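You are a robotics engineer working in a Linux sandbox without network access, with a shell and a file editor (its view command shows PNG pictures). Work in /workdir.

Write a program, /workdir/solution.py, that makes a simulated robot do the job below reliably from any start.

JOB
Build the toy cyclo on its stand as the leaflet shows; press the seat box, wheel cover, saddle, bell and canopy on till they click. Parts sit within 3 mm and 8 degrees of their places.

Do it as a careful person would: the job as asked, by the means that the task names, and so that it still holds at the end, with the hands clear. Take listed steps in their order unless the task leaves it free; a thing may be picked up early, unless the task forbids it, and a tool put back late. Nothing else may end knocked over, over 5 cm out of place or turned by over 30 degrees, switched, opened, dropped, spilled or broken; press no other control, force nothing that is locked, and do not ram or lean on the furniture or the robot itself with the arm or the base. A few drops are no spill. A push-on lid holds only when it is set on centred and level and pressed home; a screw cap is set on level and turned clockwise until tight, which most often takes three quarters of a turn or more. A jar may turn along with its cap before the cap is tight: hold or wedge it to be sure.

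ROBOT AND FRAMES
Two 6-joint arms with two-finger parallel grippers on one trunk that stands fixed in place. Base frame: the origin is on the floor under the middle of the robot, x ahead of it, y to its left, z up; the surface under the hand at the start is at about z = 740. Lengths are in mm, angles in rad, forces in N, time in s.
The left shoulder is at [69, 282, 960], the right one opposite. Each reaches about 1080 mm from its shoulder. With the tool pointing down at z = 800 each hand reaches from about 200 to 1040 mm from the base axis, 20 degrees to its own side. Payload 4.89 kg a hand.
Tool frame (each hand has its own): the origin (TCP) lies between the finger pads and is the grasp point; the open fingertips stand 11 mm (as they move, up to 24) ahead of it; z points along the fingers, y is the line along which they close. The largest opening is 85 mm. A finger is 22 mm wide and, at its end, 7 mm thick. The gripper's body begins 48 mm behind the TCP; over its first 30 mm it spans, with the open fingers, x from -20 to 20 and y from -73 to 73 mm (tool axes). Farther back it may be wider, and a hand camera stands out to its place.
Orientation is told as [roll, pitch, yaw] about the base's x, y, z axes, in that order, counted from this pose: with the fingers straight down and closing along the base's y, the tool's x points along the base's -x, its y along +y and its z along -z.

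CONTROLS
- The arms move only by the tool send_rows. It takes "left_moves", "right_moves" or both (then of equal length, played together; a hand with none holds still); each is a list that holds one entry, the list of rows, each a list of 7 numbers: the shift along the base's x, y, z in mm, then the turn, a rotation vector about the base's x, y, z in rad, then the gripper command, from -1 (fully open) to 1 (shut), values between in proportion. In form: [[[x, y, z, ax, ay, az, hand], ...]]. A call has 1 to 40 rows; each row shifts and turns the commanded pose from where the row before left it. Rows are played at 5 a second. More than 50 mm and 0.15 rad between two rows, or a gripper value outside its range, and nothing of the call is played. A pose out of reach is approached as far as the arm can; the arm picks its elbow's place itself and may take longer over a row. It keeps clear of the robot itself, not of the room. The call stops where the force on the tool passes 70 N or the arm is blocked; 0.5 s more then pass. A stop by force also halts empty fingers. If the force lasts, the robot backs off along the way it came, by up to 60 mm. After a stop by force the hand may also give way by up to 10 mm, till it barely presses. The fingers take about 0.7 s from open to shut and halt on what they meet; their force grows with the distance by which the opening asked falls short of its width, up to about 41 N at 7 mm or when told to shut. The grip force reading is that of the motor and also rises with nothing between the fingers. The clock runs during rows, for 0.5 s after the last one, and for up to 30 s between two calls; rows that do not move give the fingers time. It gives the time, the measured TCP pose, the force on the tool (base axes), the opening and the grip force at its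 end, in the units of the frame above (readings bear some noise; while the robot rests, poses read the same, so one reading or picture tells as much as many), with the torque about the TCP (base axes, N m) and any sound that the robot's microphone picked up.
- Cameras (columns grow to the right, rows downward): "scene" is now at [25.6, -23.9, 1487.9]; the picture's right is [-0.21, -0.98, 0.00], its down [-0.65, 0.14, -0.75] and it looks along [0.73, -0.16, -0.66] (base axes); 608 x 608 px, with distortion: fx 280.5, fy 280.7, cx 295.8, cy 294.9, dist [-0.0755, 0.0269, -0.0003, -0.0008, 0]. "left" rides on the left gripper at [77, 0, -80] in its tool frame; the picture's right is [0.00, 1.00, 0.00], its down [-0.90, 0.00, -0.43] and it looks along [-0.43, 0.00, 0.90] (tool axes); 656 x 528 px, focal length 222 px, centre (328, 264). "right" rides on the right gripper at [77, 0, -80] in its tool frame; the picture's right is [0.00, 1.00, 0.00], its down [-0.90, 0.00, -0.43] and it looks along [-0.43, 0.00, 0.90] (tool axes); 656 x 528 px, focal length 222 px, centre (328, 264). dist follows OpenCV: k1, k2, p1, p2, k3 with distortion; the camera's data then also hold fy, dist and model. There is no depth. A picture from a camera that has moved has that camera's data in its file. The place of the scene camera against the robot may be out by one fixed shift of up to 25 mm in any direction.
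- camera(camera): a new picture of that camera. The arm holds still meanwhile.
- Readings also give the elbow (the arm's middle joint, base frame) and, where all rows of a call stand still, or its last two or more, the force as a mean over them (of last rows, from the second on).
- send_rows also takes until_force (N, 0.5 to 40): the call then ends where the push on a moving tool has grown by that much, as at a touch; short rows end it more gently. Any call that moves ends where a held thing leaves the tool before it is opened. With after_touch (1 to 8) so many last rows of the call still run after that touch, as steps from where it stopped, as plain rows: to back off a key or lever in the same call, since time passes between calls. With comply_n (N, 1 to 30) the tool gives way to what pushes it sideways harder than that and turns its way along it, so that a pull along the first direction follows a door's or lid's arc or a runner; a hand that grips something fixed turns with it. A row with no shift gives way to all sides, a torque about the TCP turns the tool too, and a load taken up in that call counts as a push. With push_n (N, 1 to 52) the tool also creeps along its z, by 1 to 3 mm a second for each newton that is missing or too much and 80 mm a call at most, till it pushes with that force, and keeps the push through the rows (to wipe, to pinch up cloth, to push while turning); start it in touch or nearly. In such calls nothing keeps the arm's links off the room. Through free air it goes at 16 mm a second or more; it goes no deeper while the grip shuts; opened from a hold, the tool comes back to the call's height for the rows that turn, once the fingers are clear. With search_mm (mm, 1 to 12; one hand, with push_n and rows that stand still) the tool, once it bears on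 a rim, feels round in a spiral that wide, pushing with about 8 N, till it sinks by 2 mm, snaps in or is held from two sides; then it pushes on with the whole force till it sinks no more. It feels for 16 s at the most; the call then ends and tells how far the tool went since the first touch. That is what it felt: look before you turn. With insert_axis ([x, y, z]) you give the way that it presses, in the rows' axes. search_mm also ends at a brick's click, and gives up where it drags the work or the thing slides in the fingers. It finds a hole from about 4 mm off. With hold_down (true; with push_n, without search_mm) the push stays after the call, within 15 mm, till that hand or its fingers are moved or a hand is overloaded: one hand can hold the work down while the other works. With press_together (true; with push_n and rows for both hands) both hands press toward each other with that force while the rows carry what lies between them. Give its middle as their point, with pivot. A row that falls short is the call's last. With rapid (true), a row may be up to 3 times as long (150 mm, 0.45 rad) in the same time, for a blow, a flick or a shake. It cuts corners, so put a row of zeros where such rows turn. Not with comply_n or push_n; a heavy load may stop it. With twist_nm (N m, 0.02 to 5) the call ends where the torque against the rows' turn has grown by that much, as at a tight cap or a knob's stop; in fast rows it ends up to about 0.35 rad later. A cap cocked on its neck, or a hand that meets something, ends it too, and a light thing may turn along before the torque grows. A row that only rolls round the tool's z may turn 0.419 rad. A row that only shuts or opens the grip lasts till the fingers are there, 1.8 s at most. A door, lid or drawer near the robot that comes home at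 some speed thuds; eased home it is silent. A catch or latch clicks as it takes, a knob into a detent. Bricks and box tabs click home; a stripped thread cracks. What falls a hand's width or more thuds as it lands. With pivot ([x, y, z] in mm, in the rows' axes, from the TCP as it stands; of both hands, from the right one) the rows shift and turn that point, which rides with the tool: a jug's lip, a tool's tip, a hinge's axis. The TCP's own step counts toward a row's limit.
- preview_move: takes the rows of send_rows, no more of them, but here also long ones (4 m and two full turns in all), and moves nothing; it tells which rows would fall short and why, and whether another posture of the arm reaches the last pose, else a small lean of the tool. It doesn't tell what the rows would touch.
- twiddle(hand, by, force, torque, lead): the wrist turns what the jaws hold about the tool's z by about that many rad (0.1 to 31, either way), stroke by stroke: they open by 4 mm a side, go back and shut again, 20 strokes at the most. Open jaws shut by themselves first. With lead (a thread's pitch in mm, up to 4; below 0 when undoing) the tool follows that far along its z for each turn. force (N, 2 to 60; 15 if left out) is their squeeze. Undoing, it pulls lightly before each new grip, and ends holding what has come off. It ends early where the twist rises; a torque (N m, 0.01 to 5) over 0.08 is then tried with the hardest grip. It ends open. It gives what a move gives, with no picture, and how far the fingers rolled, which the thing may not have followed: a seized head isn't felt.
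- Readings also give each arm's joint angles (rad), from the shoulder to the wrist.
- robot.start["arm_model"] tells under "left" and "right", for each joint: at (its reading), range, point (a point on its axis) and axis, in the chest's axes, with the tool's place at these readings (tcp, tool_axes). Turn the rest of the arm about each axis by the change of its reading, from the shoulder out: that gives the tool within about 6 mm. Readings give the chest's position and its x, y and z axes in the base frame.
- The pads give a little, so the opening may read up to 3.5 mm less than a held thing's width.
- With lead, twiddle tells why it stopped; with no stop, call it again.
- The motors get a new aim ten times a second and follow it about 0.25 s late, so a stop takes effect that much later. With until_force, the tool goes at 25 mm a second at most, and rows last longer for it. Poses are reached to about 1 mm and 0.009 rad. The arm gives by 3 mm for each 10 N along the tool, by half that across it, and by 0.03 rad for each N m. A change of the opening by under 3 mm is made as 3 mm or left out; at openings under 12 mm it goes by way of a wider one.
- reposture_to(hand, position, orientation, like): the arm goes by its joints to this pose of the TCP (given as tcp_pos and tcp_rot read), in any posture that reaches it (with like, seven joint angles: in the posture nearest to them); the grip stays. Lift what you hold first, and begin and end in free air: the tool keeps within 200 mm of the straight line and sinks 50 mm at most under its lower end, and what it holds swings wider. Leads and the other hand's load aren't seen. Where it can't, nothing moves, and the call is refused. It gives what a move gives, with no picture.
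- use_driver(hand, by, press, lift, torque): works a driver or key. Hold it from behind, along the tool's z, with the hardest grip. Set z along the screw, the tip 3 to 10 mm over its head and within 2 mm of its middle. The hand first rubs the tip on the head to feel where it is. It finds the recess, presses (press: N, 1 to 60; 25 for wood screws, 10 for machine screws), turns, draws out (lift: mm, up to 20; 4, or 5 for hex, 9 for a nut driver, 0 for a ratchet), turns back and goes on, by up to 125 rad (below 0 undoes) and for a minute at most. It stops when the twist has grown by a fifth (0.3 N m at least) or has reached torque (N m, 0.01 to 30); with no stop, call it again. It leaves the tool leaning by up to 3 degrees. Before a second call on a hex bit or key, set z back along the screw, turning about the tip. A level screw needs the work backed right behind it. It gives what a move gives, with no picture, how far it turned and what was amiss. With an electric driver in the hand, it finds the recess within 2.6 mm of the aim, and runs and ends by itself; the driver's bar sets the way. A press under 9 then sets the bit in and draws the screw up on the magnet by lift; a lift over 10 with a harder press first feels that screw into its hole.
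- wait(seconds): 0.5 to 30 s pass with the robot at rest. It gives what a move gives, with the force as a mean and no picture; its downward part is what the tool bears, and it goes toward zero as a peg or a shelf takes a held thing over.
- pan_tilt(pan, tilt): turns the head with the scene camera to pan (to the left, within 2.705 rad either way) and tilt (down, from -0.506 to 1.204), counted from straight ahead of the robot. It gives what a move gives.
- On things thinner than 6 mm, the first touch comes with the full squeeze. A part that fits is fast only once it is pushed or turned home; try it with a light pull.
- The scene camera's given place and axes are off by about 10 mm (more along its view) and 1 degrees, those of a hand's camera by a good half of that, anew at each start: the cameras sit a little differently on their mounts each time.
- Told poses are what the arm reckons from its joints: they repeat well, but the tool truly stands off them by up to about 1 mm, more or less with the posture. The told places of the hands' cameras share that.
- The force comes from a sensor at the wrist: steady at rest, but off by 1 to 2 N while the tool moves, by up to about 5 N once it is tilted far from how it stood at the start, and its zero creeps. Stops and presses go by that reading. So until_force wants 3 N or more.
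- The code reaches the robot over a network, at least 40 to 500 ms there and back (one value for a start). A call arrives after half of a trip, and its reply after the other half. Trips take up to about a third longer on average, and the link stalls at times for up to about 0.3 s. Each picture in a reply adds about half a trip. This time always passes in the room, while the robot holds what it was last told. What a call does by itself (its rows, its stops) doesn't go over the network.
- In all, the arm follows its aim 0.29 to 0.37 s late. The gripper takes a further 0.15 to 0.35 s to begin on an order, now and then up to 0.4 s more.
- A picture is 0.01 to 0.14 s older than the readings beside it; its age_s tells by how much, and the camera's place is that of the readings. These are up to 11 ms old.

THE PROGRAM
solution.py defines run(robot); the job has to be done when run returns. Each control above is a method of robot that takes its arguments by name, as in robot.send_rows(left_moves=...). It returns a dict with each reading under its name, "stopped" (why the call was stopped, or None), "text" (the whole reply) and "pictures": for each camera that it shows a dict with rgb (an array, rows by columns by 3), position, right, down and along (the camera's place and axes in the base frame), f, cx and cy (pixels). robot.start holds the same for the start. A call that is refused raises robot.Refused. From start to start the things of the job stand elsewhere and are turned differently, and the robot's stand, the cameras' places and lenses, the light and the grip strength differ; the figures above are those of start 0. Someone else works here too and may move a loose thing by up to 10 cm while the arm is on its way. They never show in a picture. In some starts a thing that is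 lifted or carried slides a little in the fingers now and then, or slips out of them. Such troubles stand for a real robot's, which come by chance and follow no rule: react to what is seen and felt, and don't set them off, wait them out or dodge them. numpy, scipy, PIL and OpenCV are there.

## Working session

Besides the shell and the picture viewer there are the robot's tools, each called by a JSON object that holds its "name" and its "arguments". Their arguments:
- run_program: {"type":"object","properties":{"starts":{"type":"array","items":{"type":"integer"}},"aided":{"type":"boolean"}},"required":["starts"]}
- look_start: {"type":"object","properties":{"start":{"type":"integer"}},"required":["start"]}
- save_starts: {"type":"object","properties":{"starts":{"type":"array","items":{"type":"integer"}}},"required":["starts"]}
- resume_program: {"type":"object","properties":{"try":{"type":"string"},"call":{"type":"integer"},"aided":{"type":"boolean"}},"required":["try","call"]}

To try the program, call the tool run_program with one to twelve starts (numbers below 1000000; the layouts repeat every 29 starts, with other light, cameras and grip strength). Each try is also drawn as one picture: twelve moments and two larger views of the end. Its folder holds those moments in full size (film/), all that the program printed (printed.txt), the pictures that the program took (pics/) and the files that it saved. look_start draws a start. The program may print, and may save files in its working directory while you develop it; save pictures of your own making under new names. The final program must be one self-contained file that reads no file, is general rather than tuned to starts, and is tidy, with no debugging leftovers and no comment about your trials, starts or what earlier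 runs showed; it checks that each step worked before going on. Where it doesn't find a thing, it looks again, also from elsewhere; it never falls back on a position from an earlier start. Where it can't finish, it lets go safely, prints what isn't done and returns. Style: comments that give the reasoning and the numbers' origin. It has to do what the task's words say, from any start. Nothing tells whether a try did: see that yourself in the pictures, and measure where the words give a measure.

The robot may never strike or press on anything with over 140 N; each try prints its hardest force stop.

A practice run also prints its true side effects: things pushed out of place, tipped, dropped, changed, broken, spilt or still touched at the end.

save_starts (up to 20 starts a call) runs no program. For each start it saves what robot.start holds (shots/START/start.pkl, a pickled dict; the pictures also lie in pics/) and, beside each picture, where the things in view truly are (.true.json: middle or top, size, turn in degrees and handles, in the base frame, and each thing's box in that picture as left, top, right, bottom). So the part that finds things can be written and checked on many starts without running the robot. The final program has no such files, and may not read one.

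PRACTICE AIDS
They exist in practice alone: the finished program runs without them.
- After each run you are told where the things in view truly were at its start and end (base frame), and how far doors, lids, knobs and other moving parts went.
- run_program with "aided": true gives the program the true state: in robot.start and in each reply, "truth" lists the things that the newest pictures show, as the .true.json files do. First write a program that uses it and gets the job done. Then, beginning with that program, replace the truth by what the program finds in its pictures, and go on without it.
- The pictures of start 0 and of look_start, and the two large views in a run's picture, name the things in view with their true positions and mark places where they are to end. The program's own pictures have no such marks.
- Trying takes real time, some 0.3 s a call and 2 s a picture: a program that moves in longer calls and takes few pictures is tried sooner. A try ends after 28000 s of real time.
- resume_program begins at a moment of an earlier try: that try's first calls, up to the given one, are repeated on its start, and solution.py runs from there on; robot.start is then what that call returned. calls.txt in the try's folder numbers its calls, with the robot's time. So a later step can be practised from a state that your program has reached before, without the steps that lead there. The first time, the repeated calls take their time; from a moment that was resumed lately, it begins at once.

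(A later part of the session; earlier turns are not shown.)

{"name": "run_program", "arguments": {"starts": [125,126,127,128,129,130,131,132], "aided": false}}

```text
start 125: the program ran to its end; ended at 890 s after 383 calls; force stops 0; side effects: none; picture: runs/050_start125/film.png
truly, at the start (base frame, mm): cyclo frame middle [540.0, 220.0, 753.0], turned 135.0 degrees; front wheel pair middle [815.0, 225.0, 786.0], turned -90.0 degrees; pedal crank middle [625.0, 226.0, 786.0], turned -90.0 degrees; single wheel middle [710.0, 226.0, 786.0], turned -90.0 degrees; footrest middle [771.0, -299.0, 760.0], turned -109.0 degrees; handlebar middle [618.0, -413.0, 784.0], turned -59.0 degrees; seat pad middle [817.0, -153.0, 748.0], turned 105.0 degrees; backrest middle [751.0, -418.0, 784.0], turned -135.0 degrees; seat box middle [484.0, -380.0, 759.0], turned 156.0 degrees; wheel cover middle [590.0, -518.0, 761.0], turned -173.0 degrees; saddle middle [835.0, -560.0, 753.0], turned 136.0 degrees; bell middle [746.0, -476.0, 748.0], turned -74.0 degrees; canopy middle [772.0, 106.0, 749.0], turned -117.0 degrees; leaflet middle [1004.0, -235.0, 873.0], turned -101.0 degrees
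truly, at the end (base frame, mm): cyclo frame middle [670.0, -144.0, 797.0], turned -90.0 degrees; front wheel pair middle [671.0, -68.0, 795.0], turned -90.0 degrees; pedal crank middle [670.0, -173.0, 795.0], turned -91.0 degrees; single wheel middle [669.0, -263.0, 795.0], turned -90.0 degrees; footrest middle [670.0, -7.0, 820.0], turned -90.0 degrees; handlebar middle [670.0, -130.0, 844.0], turned -90.0 degrees; seat pad middle [670.0, -62.0, 837.0], turned -90.0 degrees; backrest middle [670.0, -94.0, 873.0], turned -91.0 degrees; seat box middle [670.0, -70.0, 819.0], turned -90.0 degrees; wheel cover middle [669.0, -263.0, 821.0], turned 90.0 degrees; saddle middle [670.0, -171.0, 834.0], turned -90.0 degrees; bell middle [670.0, -130.0, 888.0], turned -45.0 degrees; canopy middle [671.0, -62.0, 918.0], turned -91.0 degrees
] (0.2s)
[66] pedal crank: left FINAL w=36 open 56/56 tilt 1/0 cost 3.2 at [625. 225.] (2.5s)
[84] single wheel: right FINAL w=9.3 open 29/29 tilt 8/8 cost 2.9 at [710. 225.] (1.8s)
   [101] touch 4 N at [-0.08 -0.48  1.56]
   [104] seat single wheel [ 0.85 -0.29 -0.34] [1.97 0.07 0.12] sup 0.36/151
[104] seat box: right FINAL w=67.6 open 85/82 tilt 0/0 cost 1.4 at [ 484. -380.] (0.1s)
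   [107] find seat box (1 views, 1, 0s) area 0.96 edges 0.68/117 [ 497.  -321.6  740. ] [  0.    0.  159.7] mid [ 497. -322.  759.] {}
seat box: the seat box isn't where it was
   [114] find seat box (3 views, 1, 1s) area 0.97 edges 0.61/244 [ 497.1 -320.9  740. ] [ -0.    0.  159.9] mid [ 497. -321.  759.] {}
[114] seat box: right FINAL w=67.6 open 85/82 tilt 0/0 cost 1.4 at [ 497. -321.] (0.2s)
   HEARD 140 snap 12
[141] wheel cover: right FINAL w=46.8 open 67/67 tilt 0/0 cost 1.0 at [ 591. -518.] (0.0s)
   HEARD 180 snap 30
[182] footrest: right FINAL w=53.6 open 74/74 tilt 0/0 cost 2.8 at [ 770. -303.] (0.1s)
[201] saddle: right via [477.8 -94.7 741.5] [ 9.  0. 45.] w=10 open 30/30 tilt 25/58 cost 8.3 at [ 811. -584.] (0.5s)
   [225] find saddle (3 views, 6t, 3s) area 0.82 edges 0.62/290 [470.4 -89.7 752.4] [ 89.4 -11.5  60.8] mid [ 499. -108.  752.] {}
[225] saddle: right via [480.  -72.8 740. ] [ 0.  0. 90.] w=43.2 open 63/63 tilt 38/53 cost 7.3 at [470. -90.] (0.4s)
   [228] find saddle (1 views, 6t, 1s) area 0.89 edges 0.68/153 [470.6 -90.2 751.8] [86.9 -7.8 60.7] mid [ 499. -109.  753.] {}
[241] saddle: right FINAL w=43.2 open 63/63 tilt 0/0 cost 0.9 at [480. -73.] (0.0s)
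   HEARD 268 snap 16
[269] seat pad: right FINAL w=49.6 open 70/64 tilt 0/0 cost 1.3 at [ 817. -153.] (0.1s)
[288] handlebar: right FINAL w=19.8 open 40/40 tilt 0/0 cost 2.1 at [ 618. -413.] (0.3s)
[308] bell: right FINAL w=17.9 open 38/38 tilt 0/0 cost 1.5 at [ 747. -476.] (1.6s)
   [322] grip [-0.27 -0.45 -0.17] [ 0.14 -0.06  0.  ] shift [ 0.99  0.93 -0.06] sup 0.29/-4 0.27/-5 0.35/-2 0.24/-6 0.04/-12 0.22/-6 of 36
   [327] seat bell [-0.46  0.71  0.48] [-2.02  0.12 -0.06] sup 0.44/46
   HEARD 333 snap 12
[334] backrest: right FINAL w=53.8 open 74/74 tilt 0/0 cost 0.9 at [ 750. -420.] (0.1s)
[353] canopy: right FINAL w=53.8 open 74/74 tilt 0/0 cost 1.5 at [772. 106.] (0.4s)
   HEARD 372 snap 22
   [377] seat canopy [-0.9  -0.2  -0.24] [ 0.08 -0.57 -0.45] sup 0.96/465
   [380] seat canopy [-0.38 -0.1  -0.37] [-0.35 -0.16  0.1 ] sup 0.95/357
The cyclo is built.
calls 383 sim 890s real 903s off: []

start 126: the program ran to its end; ended at 925 s after 388 calls; force stops 0; side effects: none; picture: runs/050_start126/film.png
truly, at the start (base frame, mm): cyclo frame middle [570.0, 181.0, 753.0], turned -164.0 degrees; front wheel pair middle [865.0, 324.0, 786.0], turned -90.0 degrees; pedal crank middle [675.0, 326.0, 786.0], turned -90.0 degrees; single wheel middle [760.0, 326.0, 786.0], turned -90.0 degrees; footrest middle [908.0, -323.0, 760.0], turned 170.0 degrees; handlebar middle [726.0, -322.0, 784.0], turned -71.0 degrees; seat pad middle [897.0, 77.0, 748.0], turned -2.0 degrees; backrest middle [847.0, -45.0, 784.0], turned -55.0 degrees; seat box middle [942.0, -188.0, 759.0], turned -147.0 degrees; wheel cover middle [546.0, -82.0, 761.0], turned 79.0 degrees; saddle middle [630.0, -201.0, 753.0], turned -173.0 degrees; bell middle [653.0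, -283.0, 748.0], turned -130.0 degrees; canopy middle [937.0, 174.0, 749.0], turned -112.0 degrees
truly, at the end (base frame, mm): cyclo frame middle [720.0, -44.0, 797.0], turned -90.0 degrees; front wheel pair middle [720.0, 33.0, 795.0], turned -91.0 degrees; pedal crank middle [720.0, -73.0, 795.0], turned -90.0 degrees; single wheel middle [719.0, -163.0, 795.0], turned -90.0 degrees; footrest middle [721.0, 93.0, 820.0], turned -90.0 degrees; handlebar middle [720.0, -29.0, 844.0], turned -90.0 degrees; seat pad middle [720.0, 38.0, 837.0], turned -90.0 degrees; backrest middle [720.0, 6.0, 873.0], turned -92.0 degrees; seat box middle [720.0, 30.0, 819.0], turned -90.0 degrees; wheel cover middle [719.0, -163.0, 821.0], turned 90.0 degrees; saddle middle [720.0, -71.0, 834.0], turned -91.0 degrees; bell middle [720.0, -29.0, 888.0], turned 115.0 degrees; canopy middle [721.0, 38.0, 918.0], turned -91.0 degrees
t box: right FINAL w=67.6 open 85/82 tilt 8/8 cost 2.2 at [ 942. -188.] (0.1s)
   STOP 138 stopped in row 8 (right hand): the held thing left the tool; the commanded pose is now the measured  [ 942.2 -188.3  769.1] [  -0.     0.  -146.5]
seat box: stopped in row 8 (right hand): the held thing left the tool; the commanded pose is now the measured one
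   [147] find seat box (3 views, 7t, 3s) area 0.96 edges 0.67/229 [ 931.  -191.5  739.1] [   0.3    0.  -146.5] mid [ 931. -191.  758.] {}
[147] seat box: right FINAL w=67.6 open 85/82 tilt 0/0 cost 1.5 at [ 931. -192.] (0.1s)
   [150] find seat box (1 views, 1, 0s) area 0.92 edges 0.61/102 [ 862.7 -147.6  740. ] [   0.     0.  -145.4] mid [ 863. -148.  759.] {}
seat box: the seat box isn't where it was
   [157] find seat box (3 views, 1, 0s) area 0.96 edges 0.54/230 [ 851.9 -141.3  740. ] [   0.    -0.  -145.6] mid [ 852. -141.  759.] {}
[157] seat box: right FINAL w=67.6 open 85/82 tilt 0/0 cost 2.2 at [ 852. -141.] (0.5s)
   [167] SLID [ 0.46 -0.05  0.15] [-0.07 -0.6   0.19] shift [ 0.06  0.68 -0.35] sup 0.77/51 0.80/67 0.80/69 0.77/69 0.18/-60 0.48/-14 of 133
   HEARD 181 snap 12
[182] wheel cover: right FINAL w=46.8 open 67/67 tilt 0/0 cost 1.0 at [546. -81.] (0.1s)
   HEARD 221 snap 30
[223] footrest: right FINAL w=53.6 open 74/74 tilt 0/0 cost 1.5 at [ 905. -322.] (0.0s)
[242] saddle: right FINAL w=43.2 open 63/63 tilt 0/0 cost 1.0 at [503.  48.] (0.0s)
   [245] find saddle (1 views, 1, 0s) area 0.80 edges 0.76/92 [504.1  47.6 740. ] [  -0.     0.  -137.9] mid [506.  49. 774.] {}
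   [257] touch 4 N at [0.2  0.49 0.78]
   HEARD 268 snap 22
[269] seat pad: left FINAL w=49.6 open 70/64 tilt 0/0 cost 1.3 at [896.  77.] (0.1s)
[291] handlebar: right FINAL w=19.8 open 40/40 tilt 0/0 cost 2.1 at [ 726. -321.] (0.4s)
[312] bell: right FINAL w=17.9 open 38/38 tilt 0/0 cost 1.5 at [ 653. -282.] (2.0s)
   [327] grip [-0.18 -0.04 -0.14] [ 0.02 -0.04  0.01] shift [ 0.71  1.08 -0.33] sup 0.44/1 0.39/-0 0.31/-3 0.31/-3 0.15/-8 0.34/-2 of 34
   [332] seat bell [-0.32  0.62  0.29] [-2.13 -0.21  0.08] sup 0.38/48
   HEARD 338 snap 12
[339] backrest: right FINAL w=53.8 open 74/74 tilt 0/0 cost 0.9 at [848. -47.] (0.1s)
[357] canopy: left FINAL w=53.8 open 74/74 tilt 7/8 cost 2.1 at [937. 175.] (0.1s)
   HEARD 376 snap 16
   [381] seat canopy [-0.27  0.54 -0.93] [-0.59  0.2  -0.2 ] sup 0.92/376
   [385] seat canopy [-0.2   0.51 -0.22] [-0.35  0.23 -0.2 ] sup 0.95/317
The cyclo is built.
calls 388 sim 925s real 897s off: []

start 127: the program ran to its end; ended at 828 s after 388 calls; force stops 0; side effects: none; picture: runs/050_start127/film.png
truly, at the start (base frame, mm): cyclo frame middle [668.0, 25.0, 753.0], turned -123.0 degrees; front wheel pair middle [915.0, 224.0, 786.0], turned -90.0 degrees; pedal crank middle [725.0, 226.0, 786.0], turned -90.0 degrees; single wheel middle [810.0, 226.0, 786.0], turned -90.0 degrees; footrest middle [944.0, -23.0, 760.0], turned -26.0 degrees; handlebar middle [931.0, -517.0, 784.0], turned -95.0 degrees; seat pad middle [675.0, -307.0, 748.0], turned 87.0 degrees; backrest middle [978.0, -328.0, 784.0], turned 17.0 degrees; seat box middle [894.0, -399.0, 759.0], turned -49.0 degrees; wheel cover middle [901.0, -133.0, 761.0], turned -169.0 degrees; saddle middle [873.0, -674.0, 753.0], turned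 84.0 degrees; bell middle [716.0, -577.0, 748.0], turned -137.0 degrees; canopy middle [966.0, 89.0, 749.0], turned -4.0 degrees
truly, at the end (base frame, mm): cyclo frame middle [770.0, -144.0, 797.0], turned -90.0 degrees; front wheel pair middle [770.0, -68.0, 795.0], turned -90.0 degrees; pedal crank middle [769.0, -172.0, 795.0], turned -90.0 degrees; single wheel middle [769.0, -262.0, 795.0], turned 90.0 degrees; footrest middle [770.0, -7.0, 820.0], turned -91.0 degrees; handlebar middle [770.0, -129.0, 844.0], turned -91.0 degrees; seat pad middle [770.0, -62.0, 836.0], turned 180.0 degrees; backrest middle [770.0, -94.0, 872.0], turned -91.0 degrees; seat box middle [770.0, -70.0, 819.0], turned -90.0 degrees; wheel cover middle [769.0, -263.0, 821.0], turned 90.0 degrees; saddle middle [770.0, -171.0, 834.0], turned -90.0 degrees; bell middle [770.0, -129.0, 888.0], turned 27.0 degrees; canopy middle [771.0, -62.0, 918.0], turned -92.0 degrees
2 cost 5.7 at [810. 226.] (2.0s)
   [105] seat single wheel [ 0.29 -0.9   0.17] [-0.7   0.03  0.48] sup 0.44/73
[105] seat box: right FINAL w=67.6 open 85/82 tilt 0/0 cost 1.4 at [ 893. -399.] (0.1s)
   STOP 115 stopped in row 8 (right hand): the held thing left the tool; the commanded pose is now the measured  [ 892.9 -399.7  768.6] [  0.   -0.2 -48.7]
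seat box: stopped in row 8 (right hand): the held thing left the tool; the commanded pose is now the measured one
   [124] find seat box (3 views, 7t, 3s) area 0.95 edges 0.71/259 [ 881.9 -372.4  740.1] [  0.   -0.4 -93.8] mid [ 882. -372.  759.] {}
[124] seat box: right FINAL w=67.6 open 85/82 tilt 0/0 cost 1.4 at [ 882. -372.] (0.1s)
   HEARD 150 snap 22
[151] wheel cover: right FINAL w=46.8 open 67/67 tilt 0/0 cost 1.0 at [ 901. -133.] (0.0s)
   HEARD 189 snap 22
[191] footrest: left FINAL w=53.6 open 74/74 tilt 22/22 cost 5.0 at [948. -24.] (0.1s)
[210] saddle: right via [607.2 -91.4 749.9] [85.2  0.   0. ] w=37.8 open 58/58 tilt 9/5 cost 1.5 at [ 839. -668.] (0.6s)
   STOP 220 stopped in row 6 (right hand): the held thing left the tool; the commanded pose is now the measured  [ 839.9 -668.2  781.1] [ 89.8 -10.3  84.4]
saddle: stopped in row 6 (right hand): the held thing left the tool; the commanded pose is now the measured one
   [229] find saddle (3 views, 6t, 3s) area 0.90 edges 0.68/299 [ 789.9 -736.3  752.8] [-89.6  -8.2 -40.2] mid [ 810. -709.  753.] {}
[229] saddle: right via [630.   -2.2 740. ] [  0.   0. -90.] w=43.2 open 63/63 tilt 45/45 cost 6.7 at [ 790. -736.] (0.2s)
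[245] saddle: right FINAL w=43.2 open 63/63 tilt 0/0 cost 0.9 at [630.  -2.] (0.1s)
   [260] touch 4 N at [ 0.37 -0.02  0.65]
   HEARD 271 snap 22
[272] seat pad: right FINAL w=49.6 open 70/64 tilt 0/0 cost 1.4 at [ 674. -307.] (0.1s)
[291] handlebar: right FINAL w=19.8 open 40/40 tilt 0/0 cost 2.1 at [ 931. -516.] (0.2s)
[310] bell: right FINAL w=17.9 open 38/38 tilt 0/0 cost 1.5 at [ 716. -576.] (2.2s)
   [329] seat bell [-0.2   0.44  2.  ] [-1.21  0.41  0.3 ] sup 0.72/59
   HEARD 334 snap 8
[335] backrest: right FINAL w=53.8 open 74/74 tilt 8/7 cost 1.6 at [ 980. -327.] (0.1s)
[355] canopy: left FINAL w=53.8 open 74/74 tilt 22/22 cost 4.8 at [966.  89.] (0.1s)
   [371] touch 4 N at [-0.53  0.48  6.96]
   HEARD 376 snap 22
   [381] seat canopy [-0.21  0.86 -0.45] [ 0.02 -0.35 -1.66] sup 0.92/548
   [385] seat canopy [-0.27  0.52 -0.47] [-0.44  0.29 -0.38] sup 0.96/352
The cyclo is built.
calls 388 sim 828s real 797s off: []

start 128: the program ran to its end; ended at 1012 s after 462 calls; force stops 0; side effects: none; picture: runs/050_start128/film.png
truly, at the start (base frame, mm): cyclo frame middle [767.0, 155.0, 753.0], turned -18.0 degrees; front wheel pair middle [815.0, 324.0, 786.0], turned -90.0 degrees; pedal crank middle [625.0, 326.0, 786.0], turned -90.0 degrees; single wheel middle [710.0, 326.0, 786.0], turned -90.0 degrees; footrest middle [512.0, -119.0, 760.0], turned -40.0 degrees; handlebar middle [749.0, -416.0, 784.0], turned -69.0 degrees; seat pad middle [791.0, -202.0, 748.0], turned -133.0 degrees; backrest middle [813.0, -275.0, 784.0], turned -116.0 degrees; seat box middle [545.0, -321.0, 759.0], turned 48.0 degrees; wheel cover middle [896.0, -370.0, 761.0], turned 77.0 degrees; saddle middle [520.0, -222.0, 753.0], turned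 -113.0 degrees; bell middle [695.0, -244.0, 748.0], turned -162.0 degrees; canopy middle [841.0, -51.0, 749.0], turned 140.0 degrees
truly, at the end (base frame, mm): cyclo frame middle [670.0, -44.0, 797.0], turned -90.0 degrees; front wheel pair middle [669.0, 32.0, 795.0], turned -90.0 degrees; pedal crank middle [670.0, -73.0, 795.0], turned -90.0 degrees; single wheel middle [670.0, -162.0, 795.0], turned -89.0 degrees; footrest middle [670.0, 93.0, 820.0], turned -91.0 degrees; handlebar middle [670.0, -29.0, 844.0], turned 90.0 degrees; seat pad middle [670.0, 39.0, 837.0], turned -180.0 degrees; backrest middle [670.0, 6.0, 873.0], turned -91.0 degrees; seat box middle [670.0, 30.0, 819.0], turned -90.0 degrees; wheel cover middle [670.0, -163.0, 821.0], turned -90.0 degrees; saddle middle [670.0, -71.0, 834.0], turned -90.0 degrees; bell middle [670.0, -29.0, 888.0], turned 106.0 degrees; canopy middle [671.0, 37.0, 918.0], turned -91.0 degrees
49.6 open 70/64 tilt 0/0 cost 1.4 at [ 791. -202.] (0.3s)
[315] handlebar: right FINAL w=19.8 open 40/40 tilt 0/0 cost 2.0 at [ 749. -415.] (0.4s)
   HEARD 324 thud 
   STOP 324 stopped in row 12 (right hand): the held thing left the tool; the commanded pose is now the measured [ 748.2 -415.1  768.9] [ -0.1  -0.3 110.4]
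handlebar: stopped in row 12 (right hand): the held thing left the tool; the commanded pose is now the measured one
   [333] find handlebar (3 views, 4t, 3s) area 0.83 edges 0.71/350 [ 737.9 -373.4  749.3] [  44.9  -89.5 -159.8] mid [ 757. -333.  750.] {}
[333] handlebar: right via [530. -50. 740.] [  0.   0. 180.] w=19.8 open 40/40 tilt 30/60 cost 11.8 at [ 738. -373.] (0.6s)
   [341] SIDESTEP [6. 0. 0.] (0.0s)
   [348] grip [ 1.36 -0.16  1.6 ] [-0.   -0.44 -0.05] shift [0.19 0.32 0.04] sup 0.66/57 0.79/86 0.78/85 0.25/-34 0.68/58 0.79/84 of 218
[352] handlebar: right FINAL w=19.8 open 40/40 tilt 0/0 cost 2.0 at [530. -50.] (0.7s)
   [355] find handlebar (1 views, 1, 0s) area 0.65 edges 0.76/151 [526.3 -50.3 740. ] [   0.     0.  -179.8] mid [526. -50. 785.] {}
handlebar: the handlebar lies otherwise than planned
[355] handlebar: right FINAL w=19.8 open 40/40 tilt 0/0 cost 2.7 at [526. -50.] (0.8s)
[374] bell: right FINAL w=17.9 open 38/38 tilt 0/0 cost 1.7 at [ 696. -245.] (1.6s)
   [389] touch 4 N at [ 0.19 -0.69  1.37]
   [392] seat bell [-0.21 -0.21  2.45] [ 0.43  1.42 -0.48] sup 0.72/52
   HEARD 399 snap 16
[400] backrest: right FINAL w=53.8 open 74/74 tilt 0/0 cost 0.9 at [ 812. -278.] (0.1s)
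[418] canopy: right FINAL w=53.8 open 74/74 tilt 0/0 cost 1.3 at [841. -51.] (0.1s)
   [421] find canopy (1 views, 1, 0s) area 0.89 edges 0.97/343 [836.6 -59.9 740. ] [ -0.    0.  140.3] mid [837. -60. 750.] {}
canopy: the canopy lies otherwise than planned
[421] canopy: right FINAL w=53.8 open 74/74 tilt 0/0 cost 1.4 at [837. -60.] (0.1s)
   [424] find canopy (1 views, 1, 0s) area 0.77 edges 0.81/259 [ 804.2 -127.   740. ] [ -0.    0.  138.1] mid [ 804. -127.  750.] {}
canopy: the canopy isn't where it was
   [431] find canopy (3 views, 1, 0s) area 0.87 edges 0.93/689 [ 804.4 -126.9  739.9] [  0.   -0.  138.2] mid [ 804. -127.  749.] {}
[431] canopy: right FINAL w=53.8 open 68/74 tilt 0/0 cost 2.2 at [ 804. -127.] (0.2s)
   HEARD 451 snap 22
   [456] seat canopy [ 0.29  0.49 -0.78] [ 0.17 -1.3  -1.11] sup 0.93/498
   [459] seat canopy [-0.41  0.52 -0.62] [-0.48  0.39 -0.05] sup 0.96/315
The cyclo is built.
calls 462 sim 1012s real 995s off: []

start 129: the program ran to its end; ended at 986 s after 374 calls; force stops 0; side effects: none; picture: runs/050_start129/film.png
truly, at the start (base frame, mm): cyclo frame middle [742.0, 149.0, 753.0], turned 9.0 degrees; front wheel pair middle [865.0, 275.0, 786.0], turned -90.0 degrees; pedal crank middle [675.0, 276.0, 786.0], turned -90.0 degrees; single wheel middle [760.0, 276.0, 786.0], turned -90.0 degrees; footrest middle [788.0, -330.0, 760.0], turned 165.0 degrees; handlebar middle [830.0, -393.0, 784.0], turned -93.0 degrees; seat pad middle [866.0, -62.0, 748.0], turned 49.0 degrees; backrest middle [827.0, -262.0, 784.0], turned -115.0 degrees; seat box middle [1000.0, -384.0, 759.0], turned 32.0 degrees; wheel cover middle [610.0, -254.0, 761.0], turned 111.0 degrees; saddle middle [687.0, -473.0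, 753.0], turned -23.0 degrees; bell middle [789.0, -469.0, 748.0], turned 12.0 degrees; canopy middle [560.0, -54.0, 749.0], turned 87.0 degrees
truly, at the end (base frame, mm): cyclo frame middle [720.0, -94.0, 797.0], turned -90.0 degrees; front wheel pair middle [720.0, -18.0, 795.0], turned -90.0 degrees; pedal crank middle [720.0, -122.0, 795.0], turned -90.0 degrees; single wheel middle [719.0, -212.0, 795.0], turned -90.0 degrees; footrest middle [720.0, 44.0, 820.0], turned -90.0 degrees; handlebar middle [720.0, -79.0, 844.0], turned -90.0 degrees; seat pad middle [720.0, -12.0, 837.0], turned -90.0 degrees; backrest middle [720.0, -44.0, 873.0], turned -91.0 degrees; seat box middle [720.0, -20.0, 819.0], turned -90.0 degrees; wheel cover middle [719.0, -213.0, 821.0], turned -90.0 degrees; saddle middle [720.0, -121.0, 834.0], turned -90.0 degrees; bell middle [720.0, -79.0, 888.0], turned 107.0 degrees; canopy middle [721.0, -12.0, 918.0], turned -92.0 degrees
   mounts ['[-2.3 -5.9 10.6] [-0.4 -0.2  0.3]', '[ 2.3 -0.3  0.4] [-0.1 -0.3  0.4]'] stand [720.4  22.5 740.1] [  0.1   0.  -90. ]
[28] frame: left FINAL w=21.8 open 42/42 tilt 0/0 cost 1.6 at [667. 136.] (0.7s)
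[46] front wheel pair: left FINAL w=9.3 open 29/29 tilt 0/0 cost 1.0 at [866. 275.] (0.2s)
[65] pedal crank: left FINAL w=36 open 56/56 tilt 0/0 cost 3.0 at [675. 276.] (2.8s)
[83] single wheel: left FINAL w=9.3 open 29/29 tilt 7/7 cost 2.8 at [760. 276.] (0.7s)
   [101] seat single wheel [ 0.07 -0.84  0.14] [ 2.27  0.22 -0.4 ] sup 0.33/139
[101] seat box: right FINAL w=53.6 open 74/59 tilt 15/15 cost 3.7 at [1000. -384.] (0.2s)
   HEARD 129 snap 22
[130] wheel cover: right FINAL w=46.8 open 67/67 tilt 0/0 cost 1.3 at [ 610. -254.] (0.1s)
   [153] touch 4 N at [-0.19  0.18  6.72]
   [154] touch 6 N at [-0.37 -0.48  6.02]
   [161] touch 4 N at [ 0.27 -0.27  6.18]
   HEARD 179 snap 22
[181] footrest: right FINAL w=53.6 open 59/74 tilt 7/8 cost 3.5 at [ 785. -328.] (0.3s)
[203] saddle: right via [ 653.4 -398.4  740. ] [  0.   0. 135.] w=43.2 open 63/63 tilt 31/60 cost 7.2 at [ 703. -443.] (0.3s)
   [215] SLID [-2.05  0.   -1.18] [ 0.16 -3.36  0.01] shift [-0.9  -0.54  0.3 ] sup 0.74/25 0.85/65 0.85/65 0.85/67 0.18/-28 0.26/-18 of 101
[219] saddle: right FINAL w=43.2 open 63/63 tilt 0/0 cost 0.9 at [ 653. -398.] (0.0s)
   [235] touch 4 N at [0.18 0.25 7.3 ]
   [236] touch 6 N at [0.05 0.   7.01]
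   HEARD 254 snap 22
[255] seat pad: right FINAL w=49.6 open 70/64 tilt 0/0 cost 1.3 at [867. -62.] (0.1s)
[275] handlebar: right FINAL w=19.8 open 40/40 tilt 0/0 cost 2.1 at [ 831. -393.] (0.2s)
[293] bell: right FINAL w=17.9 open 38/38 tilt 0/0 cost 1.5 at [ 790. -469.] (2.7s)
   [311] seat bell [-0.06  0.75 -0.36] [-2.38  0.13 -0.5 ] sup 0.38/49
   HEARD 316 snap 8
[317] backrest: right FINAL w=53.8 open 74/74 tilt 0/0 cost 0.9 at [ 827. -265.] (0.1s)
   [333] touch 4 N at [0.41 0.34 8.52]
   [334] touch 6 N at [0.36 0.24 8.12]
   [341] touch 4 N at [-0.32  0.29  8.14]
[345] canopy: right FINAL w=53.8 open 74/74 tilt 0/0 cost 1.3 at [561. -54.] (0.1s)
   HEARD 363 snap 8
   [368] seat canopy [-0.25  0.01 -0.75] [-0.69  0.12 -0.02] sup 0.95/364
   [371] seat canopy [-0.31  0.68 -0.64] [-0.56  0.3  -0.34] sup 0.95/324
The cyclo is built.
calls 374 sim 986s real 978s off: []

start 130: the program ran to its end; ended at 809 s after 369 calls; force stops 0; side effects: none; picture: runs/050_start130/film.png
truly, at the start (base frame, mm): cyclo frame middle [837.0, 246.0, 753.0], turned 14.0 degrees; front wheel pair middle [865.0, 374.0, 786.0], turned -90.0 degrees; pedal crank middle [675.0, 376.0, 786.0], turned -90.0 degrees; single wheel middle [760.0, 376.0, 786.0], turned -90.0 degrees; footrest middle [934.0, -10.0, 760.0], turned 170.0 degrees; handlebar middle [736.0, -341.0, 784.0], turned -70.0 degrees; seat pad middle [842.0, -47.0, 748.0], turned 103.0 degrees; backrest middle [878.0, -238.0, 784.0], turned -41.0 degrees; seat box middle [950.0, -425.0, 759.0], turned -94.0 degrees; wheel cover middle [496.0, -412.0, 761.0], turned 45.0 degrees; saddle middle [605.0, -474.0, 753.0], turned 167.0 degrees; bell middle [669.0, -224.0, 748.0], turned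 9.0 degrees; canopy middle [559.0, 28.0, 749.0], turned 120.0 degrees
truly, at the end (base frame, mm): cyclo frame middle [720.0, 5.0, 797.0], turned -90.0 degrees; front wheel pair middle [721.0, 82.0, 795.0], turned -90.0 degrees; pedal crank middle [720.0, -23.0, 795.0], turned -90.0 degrees; single wheel middle [719.0, -114.0, 795.0], turned -90.0 degrees; footrest middle [721.0, 143.0, 820.0], turned -91.0 degrees; handlebar middle [720.0, 20.0, 844.0], turned 90.0 degrees; seat pad middle [720.0, 88.0, 836.0], turned -91.0 degrees; backrest middle [720.0, 55.0, 872.0], turned -92.0 degrees; seat box middle [720.0, 80.0, 819.0], turned -90.0 degrees; wheel cover middle [719.0, -113.0, 821.0], turned -90.0 degrees; saddle middle [720.0, -21.0, 834.0], turned -91.0 degrees; bell middle [720.0, 20.0, 888.0], turned 88.0 degrees; canopy middle [721.0, 87.0, 918.0], turned -92.0 degrees
   mounts ['[ 0.8  3.2 -1.3] [-0.2  0.4  0.1]', '[ 0.5 -0.8 12.4] [-0.4 -0.2  0.5]'] stand [720.  122.2 739.8] [  0.   0. -90.]
[28] frame: left FINAL w=21.8 open 42/42 tilt 0/0 cost 1.4 at [763. 228.] (0.2s)
[47] front wheel pair: left FINAL w=9.3 open 29/29 tilt 0/0 cost 0.9 at [865. 374.] (0.2s)
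[65] pedal crank: left FINAL w=36 open 56/56 tilt 0/0 cost 2.8 at [675. 376.] (1.8s)
[83] single wheel: left FINAL w=9.3 open 29/29 tilt 0/0 cost 1.6 at [760. 376.] (0.4s)
   [102] seat single wheel [-1.56 -0.08  0.93] [-0.6   0.01  0.09] sup 0.47/65
[102] seat box: right FINAL w=67.6 open 85/82 tilt 0/0 cost 1.6 at [ 949. -425.] (0.2s)
   HEARD 128 snap 16
[129] wheel cover: right FINAL w=46.8 open 67/67 tilt 0/0 cost 1.0 at [ 495. -411.] (0.0s)
   [138] find wheel cover (1 views, 1, 0s) area 0.97 edges 0.79/144 [ 520.9 -393.2  739.9] [   0.    -0.  -136.3] mid [ 521. -393.  761.] {}
wheel cover: the wheel cover isn't where it was
   [145] find wheel cover (3 views, 1, 0s) area 0.93 edges 0.72/280 [ 572.3 -355.3  739.9] [  -0.    -0.  -138.2] mid [ 572. -355.  761.] {}
[145] wheel cover: right FINAL w=46.8 open 67/67 tilt 0/0 cost 1.0 at [ 572. -355.] (0.0s)
   HEARD 185 snap 22
[187] footrest: left FINAL w=53.6 open 74/74 tilt 15/15 cost 3.4 at [930. -10.] (0.0s)
[207] saddle: right via [ 582.2 -350.   740. ] [0. 0. 0.] w=43.2 open 63/63 tilt 45/45 cost 7.1 at [ 595. -506.] (0.5s)
[224] saddle: right FINAL w=43.2 open 63/63 tilt 0/0 cost 0.9 at [ 582. -350.] (0.0s)
   HEARD 251 snap 16
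[252] seat pad: right FINAL w=49.6 open 70/64 tilt 0/0 cost 1.6 at [842. -47.] (0.3s)
   [269] touch 4 N at [ 0.49 -0.61  7.85]
[273] handlebar: right FINAL w=19.8 open 40/40 tilt 0/0 cost 2.1 at [ 736. -341.] (0.2s)
[292] bell: right FINAL w=17.9 open 38/38 tilt 0/0 cost 1.6 at [ 669. -224.] (1.1s)
   HEARD 318 snap 16
[319] backrest: right FINAL w=53.8 open 74/74 tilt 0/0 cost 1.0 at [ 880. -239.] (0.1s)
[337] canopy: left FINAL w=53.8 open 74/74 tilt 0/0 cost 1.3 at [559.  28.] (0.2s)
   HEARD 358 snap 22
   [363] seat canopy [ 0.05  0.34 -0.51] [ 0.05 -0.48 -1.35] sup 0.94/564
   [366] seat canopy [-0.04  0.3  -0.31] [-0.26  0.2  -0.38] sup 0.95/302
The cyclo is built.
calls 369 sim 809s real 797s off: []

start 131: the program ran to its end; ended at 927 s after 376 calls; force stops 0; side effects: none; picture: runs/050_start131/film.png
truly, at the start (base frame, mm): cyclo frame middle [694.0, 119.0, 753.0], turned -166.0 degrees; front wheel pair middle [915.0, 274.0, 786.0], turned -90.0 degrees; pedal crank middle [725.0, 276.0, 786.0], turned -90.0 degrees; single wheel middle [810.0, 276.0, 786.0], turned -90.0 degrees; footrest middle [962.0, -278.0, 760.0], turned -51.0 degrees; handlebar middle [733.0, -357.0, 784.0], turned -105.0 degrees; seat pad middle [616.0, -211.0, 748.0], turned -58.0 degrees; backrest middle [653.0, -293.0, 784.0], turned -128.0 degrees; seat box middle [904.0, -157.0, 759.0], turned -59.0 degrees; wheel cover middle [785.0, -444.0, 761.0], turned 136.0 degrees; saddle middle [853.0, -272.0, 753.0], turned 140.0 degrees; bell middle [800.0, -574.0, 748.0], turned 46.0 degrees; canopy middle [927.0, 55.0, 749.0], turned 166.0 degrees
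truly, at the end (base frame, mm): cyclo frame middle [770.0, -95.0, 797.0], turned -90.0 degrees; front wheel pair middle [769.0, -19.0, 795.0], turned -90.0 degrees; pedal crank middle [769.0, -123.0, 795.0], turned -90.0 degrees; single wheel middle [770.0, -213.0, 795.0], turned 90.0 degrees; footrest middle [770.0, 43.0, 820.0], turned -91.0 degrees; handlebar middle [770.0, -81.0, 844.0], turned 90.0 degrees; seat pad middle [770.0, -12.0, 837.0], turned -90.0 degrees; backrest middle [770.0, -45.0, 873.0], turned -91.0 degrees; seat box middle [770.0, -20.0, 819.0], turned -90.0 degrees; wheel cover middle [769.0, -213.0, 821.0], turned -90.0 degrees; saddle middle [770.0, -121.0, 834.0], turned -90.0 degrees; bell middle [770.0, -81.0, 888.0], turned -168.0 degrees; canopy middle [770.0, -13.0, 918.0], turned -91.0 degrees
   mounts ['[ 0.5 -1.4  3.2] [-0.1 -0.3  0.1]', '[ 0.1  3.1 -9.7] [-0.3  0.4  0.2]'] stand [769.7  22.  740.4] [ -0.   0. -90.]
[28] frame: left FINAL w=21.8 open 42/42 tilt 0/0 cost 1.6 at [768. 137.] (0.4s)
   [43] touch 4 N at [ 0.08 -0.36  0.07]
[46] front wheel pair: left FINAL w=9.3 open 29/29 tilt 0/0 cost 1.0 at [915. 274.] (0.2s)
[65] pedal crank: left FINAL w=36 open 56/56 tilt 0/0 cost 3.0 at [725. 275.] (3.6s)
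[84] single wheel: left FINAL w=9.3 open 29/29 tilt 8/22 cost 5.0 at [810. 275.] (1.3s)
   [98] grip [-0.48  0.02  0.03] [-0.16 -0.17 -0.24] shift [-0.03  0.41 -0.15] sup 0.43/2 0.45/4 0.21/-8 0.19/-9 0.30/-8 0.10/-24 of 81
   [103] seat single wheel [ 1.16 -0.41  1.35] [-0.14 -0.   -0.15] sup 0.55/57
[103] seat box: right FINAL w=67.6 open 85/82 tilt 0/0 cost 1.4 at [ 904. -157.] (0.1s)
   [119] touch 4 N at [ 0.24 -0.02  3.8 ]
   HEARD 129 snap 12
[130] wheel cover: right FINAL w=46.8 open 67/67 tilt 0/0 cost 1.0 at [ 785. -444.] (0.0s)
   HEARD 169 snap 22
[171] footrest: right FINAL w=53.6 open 74/74 tilt 7/7 cost 2.3 at [ 965. -281.] (0.1s)
   [187] touch 4 N at [ 0.48 -0.43  8.49]
[191] saddle: right via [582.2   8.6 749.9] [85.2  0.   0. ] w=43.2 open 63/63 tilt 12/3 cost 1.9 at [ 829. -297.] (1.0s)
   [198] SIDESTEP [6. 0. 0.] (0.0s)
   [215] find saddle (3 views, 6t, 2s) area 0.88 edges 0.68/267 [579.9   7.4 753. ] [89.4 -8.1 -0.6] mid [577. -26. 753.] {}
[215] saddle: right via [580.    2.2 740. ] [ 0.  0. 90.] w=43.2 open 63/63 tilt 38/53 cost 6.6 at [580.   7.] (0.6s)
[231] saddle: right FINAL w=43.2 open 63/63 tilt 0/0 cost 0.9 at [580.   2.] (0.0s)
   HEARD 258 snap 22
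[259] seat pad: right FINAL w=49.6 open 70/64 tilt 0/0 cost 1.3 at [ 616. -211.] (0.2s)
[278] handlebar: right FINAL w=19.8 open 40/40 tilt 0/0 cost 2.0 at [ 733. -357.] (0.2s)
[297] bell: right FINAL w=17.9 open 38/38 tilt 0/0 cost 1.5 at [ 800. -575.] (1.3s)
   [319] seat bell [-0.56 -0.17  0.22] [-0.63 -1.41  0.13] sup 0.41/42
   HEARD 325 snap 12
[326] backrest: right FINAL w=53.8 open 74/74 tilt 0/0 cost 0.9 at [ 651. -295.] (0.2s)
[344] canopy: left FINAL w=53.8 open 74/74 tilt 0/0 cost 2.2 at [926.  55.] (0.1s)
   HEARD 364 snap 16
   [369] seat canopy [-0.3   0.45 -0.77] [-0.11 -0.01 -0.11] sup 0.95/365
   [373] seat canopy [-0.43  0.62 -0.9 ] [-0.48 -0.02 -0.16] sup 0.94/292
The cyclo is built.
calls 376 sim 927s real 909s off: []

start 132: the program ran to its end; ended at 1151 s after 463 calls; force stops 0; side effects: none; picture: runs/050_start132/film.png
truly, at the start (base frame, mm): cyclo frame middle [347.0, 132.0, 753.0], turned 105.0 degrees; front wheel pair middle [715.0, 324.0, 786.0], turned -90.0 degrees; pedal crank middle [525.0, 326.0, 786.0], turned -90.0 degrees; single wheel middle [610.0, 326.0, 786.0], turned -90.0 degrees; footrest middle [791.0, 91.0, 760.0], turned -171.0 degrees; handlebar middle [717.0, -410.0, 784.0], turned -101.0 degrees; seat pad middle [511.0, -431.0, 748.0], turned -93.0 degrees; backrest middle [431.0, -304.0, 784.0], turned 66.0 degrees; seat box middle [524.0, -331.0, 759.0], turned 174.0 degrees; wheel cover middle [723.0, -306.0, 761.0], turned -29.0 degrees; saddle middle [630.0, -529.0, 753.0], turned 46.0 degrees; bell middle [366.0, -183.0, 748.0], turned -71.0 degrees; canopy middle [740.0, -191.0, 749.0], turned 121.0 degrees
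truly, at the end (base frame, mm): cyclo frame middle [570.0, -45.0, 797.0], turned -90.0 degrees; front wheel pair middle [570.0, 32.0, 795.0], turned -90.0 degrees; pedal crank middle [571.0, -73.0, 795.0], turned -90.0 degrees; single wheel middle [569.0, -163.0, 795.0], turned -90.0 degrees; footrest middle [570.0, 93.0, 820.0], turned -90.0 degrees; handlebar middle [569.0, -30.0, 844.0], turned 90.0 degrees; seat pad middle [570.0, 38.0, 837.0], turned 180.0 degrees; backrest middle [570.0, 5.0, 873.0], turned -91.0 degrees; seat box middle [570.0, 30.0, 819.0], turned -90.0 degrees; wheel cover middle [569.0, -163.0, 821.0], turned -91.0 degrees; saddle middle [570.0, -71.0, 834.0], turned -91.0 degrees; bell middle [569.0, -30.0, 888.0], turned -34.0 degrees; canopy middle [570.0, 37.0, 918.0], turned -91.0 degrees
1 stopped in row 3 (right hand): the held thing left the tool; the commanded pose is now the measured  [ 554.8 -277.   738.8] [   0.3    0.5 -165.5]
seat box: stopped in row 3 (right hand): the held thing left the tool; the commanded pose is now the measured one
   [200] find seat box (3 views, 7t, 3s) area 0.98 edges 0.70/243 [ 546.3 -274.9  738.6] [  -0.3    0.3 -167.9] mid [ 546. -275.  758.] {}
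[200] seat box: right FINAL w=67.6 open 85/82 tilt 0/0 cost 2.2 at [ 546. -275.] (0.6s)
   [213] SLID [-0.05  0.05 -0.05] [ 0.01 -0.49 -0.07] shift [-0.34  1.12 -0.42] sup 0.78/72 0.81/84 0.80/84 0.78/82 0.63/4 0.72/13 of 123
   HEARD 226 snap 22
[227] wheel cover: right FINAL w=46.8 open 67/67 tilt 0/0 cost 1.0 at [ 723. -307.] (0.1s)
   HEARD 266 snap 30
[268] footrest: left FINAL w=53.6 open 74/74 tilt 0/0 cost 1.3 at [787.  90.] (0.1s)
   STOP 278 stopped in row 3 (left hand): the held thing left the tool; the commanded pose is now the measured o [786.8  89.8 739.8] [  -0.1   -0.  -171.3]
footrest: stopped in row 3 (left hand): the held thing left the tool; the commanded pose is now the measured one
   [287] find footrest (3 views, 6t, 3s) area 0.85 edges 0.80/206 [784.1  89.4 740.1] [   0.    -0.  -171.2] mid [788.  90. 760.] {}
[287] footrest: left FINAL w=53.6 open 74/74 tilt 0/0 cost 1.3 at [784.  89.] (0.0s)
[305] saddle: right via [380.  -47.8 740. ] [ 0.  0. 90.] w=43.2 open 63/63 tilt 31/60 cost 7.1 at [ 607. -504.] (0.2s)
[322] saddle: right FINAL w=43.2 open 63/63 tilt 0/0 cost 0.9 at [380. -48.] (0.1s)
   [325] find saddle (1 views, 1, 0s) area 0.83 edges 0.89/88 [378.8 -48.2 740. ] [-0.   0.  94.4] mid [379. -50. 774.] {}
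   HEARD 349 snap 16
[350] seat pad: right FINAL w=49.6 open 70/64 tilt 0/0 cost 1.3 at [ 511. -431.] (0.6s)
   [363] grip [0.65 0.3  1.86] [-0.14  0.62  0.12] shift [ 0.52  0.39 -0.04] sup 0.93/37 of 89
   [368] touch 4 N at [-0.38 -0.49  1.48]
[371] handlebar: right FINAL w=19.8 open 40/40 tilt 0/0 cost 2.1 at [ 717. -410.] (0.3s)
[390] bell: right FINAL w=17.9 open 38/38 tilt 0/0 cost 1.5 at [ 366. -184.] (4.0s)
   HEARD 412 snap 
[413] backrest: right FINAL w=53.8 open 74/74 tilt 0/0 cost 0.9 at [ 432. -302.] (0.1s)
[432] canopy: right FINAL w=53.8 open 74/74 tilt 0/0 cost 1.3 at [ 741. -191.] (0.1s)
   HEARD 452 snap 22
   [457] seat canopy [-0.31  0.27 -0.99] [-0.65  0.07 -0.  ] sup 0.96/347
   [460] seat canopy [-0.28  0.63 -0.68] [-0.48  0.12 -0.41] sup 0.94/301
The cyclo is built.
calls 463 sim 1151s real 1018s off: []
```

```bash
cd /workdir; ls runs/050_start132 | grep -v -E '^(look|state)' ; grep -h -E "^[a-z ]+: " runs/050_start1*/printed.txt | grep -v -E "FINAL|via" | cut -c1-110 | sort | uniq -c | sort -rn
```

```text
calls.txt
film
film.png
pics
printed.txt
solution.py
track.txt
      2 seat box: the seat box isn't where it was
      2 seat box: stopped in row 8 (right hand): the held thing left the tool; the commanded pose is now the measured 
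      2 seat box: stopped in row 3 (right hand): the held thing left the tool; the commanded pose is now the measured 
      1 wheel cover: the wheel cover isn't where it was
      1 wheel cover: stopped in row 5 (right hand): the held thing left the tool; the commanded pose is now the measur
      1 single wheel: stopped in row 5 (left hand): the held thing left the tool; the commanded pose is now the measur
      1 seat box: stopped in row 16 (right hand): the held thing left the tool; the commanded pose is now the measured
      1 seat box: stopped in row 11 (right hand): the held thing left the tool; the commanded pose is now the measured
      1 saddle: stopped in row 9 (right hand): the held thing left the tool; the commanded pose is now the measured on
      1 saddle: stopped in row 6 (right hand): the held thing left the tool; the commanded pose is now the measured on
      1 handlebar: the handlebar lies otherwise than planned
      1 handlebar: stopped in row 12 (right hand): the held thing left the tool; the commanded pose is now the measure
      1 frame: stopped in row 7 (left hand): the held thing left the tool; the commanded pose is now the measured one
      1 footrest: stopped in row 3 (left hand): the held thing left the tool; the commanded pose is now the measured o
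      1 canopy: the canopy lies otherwise than planned
      1 canopy: the canopy isn't where it was
```

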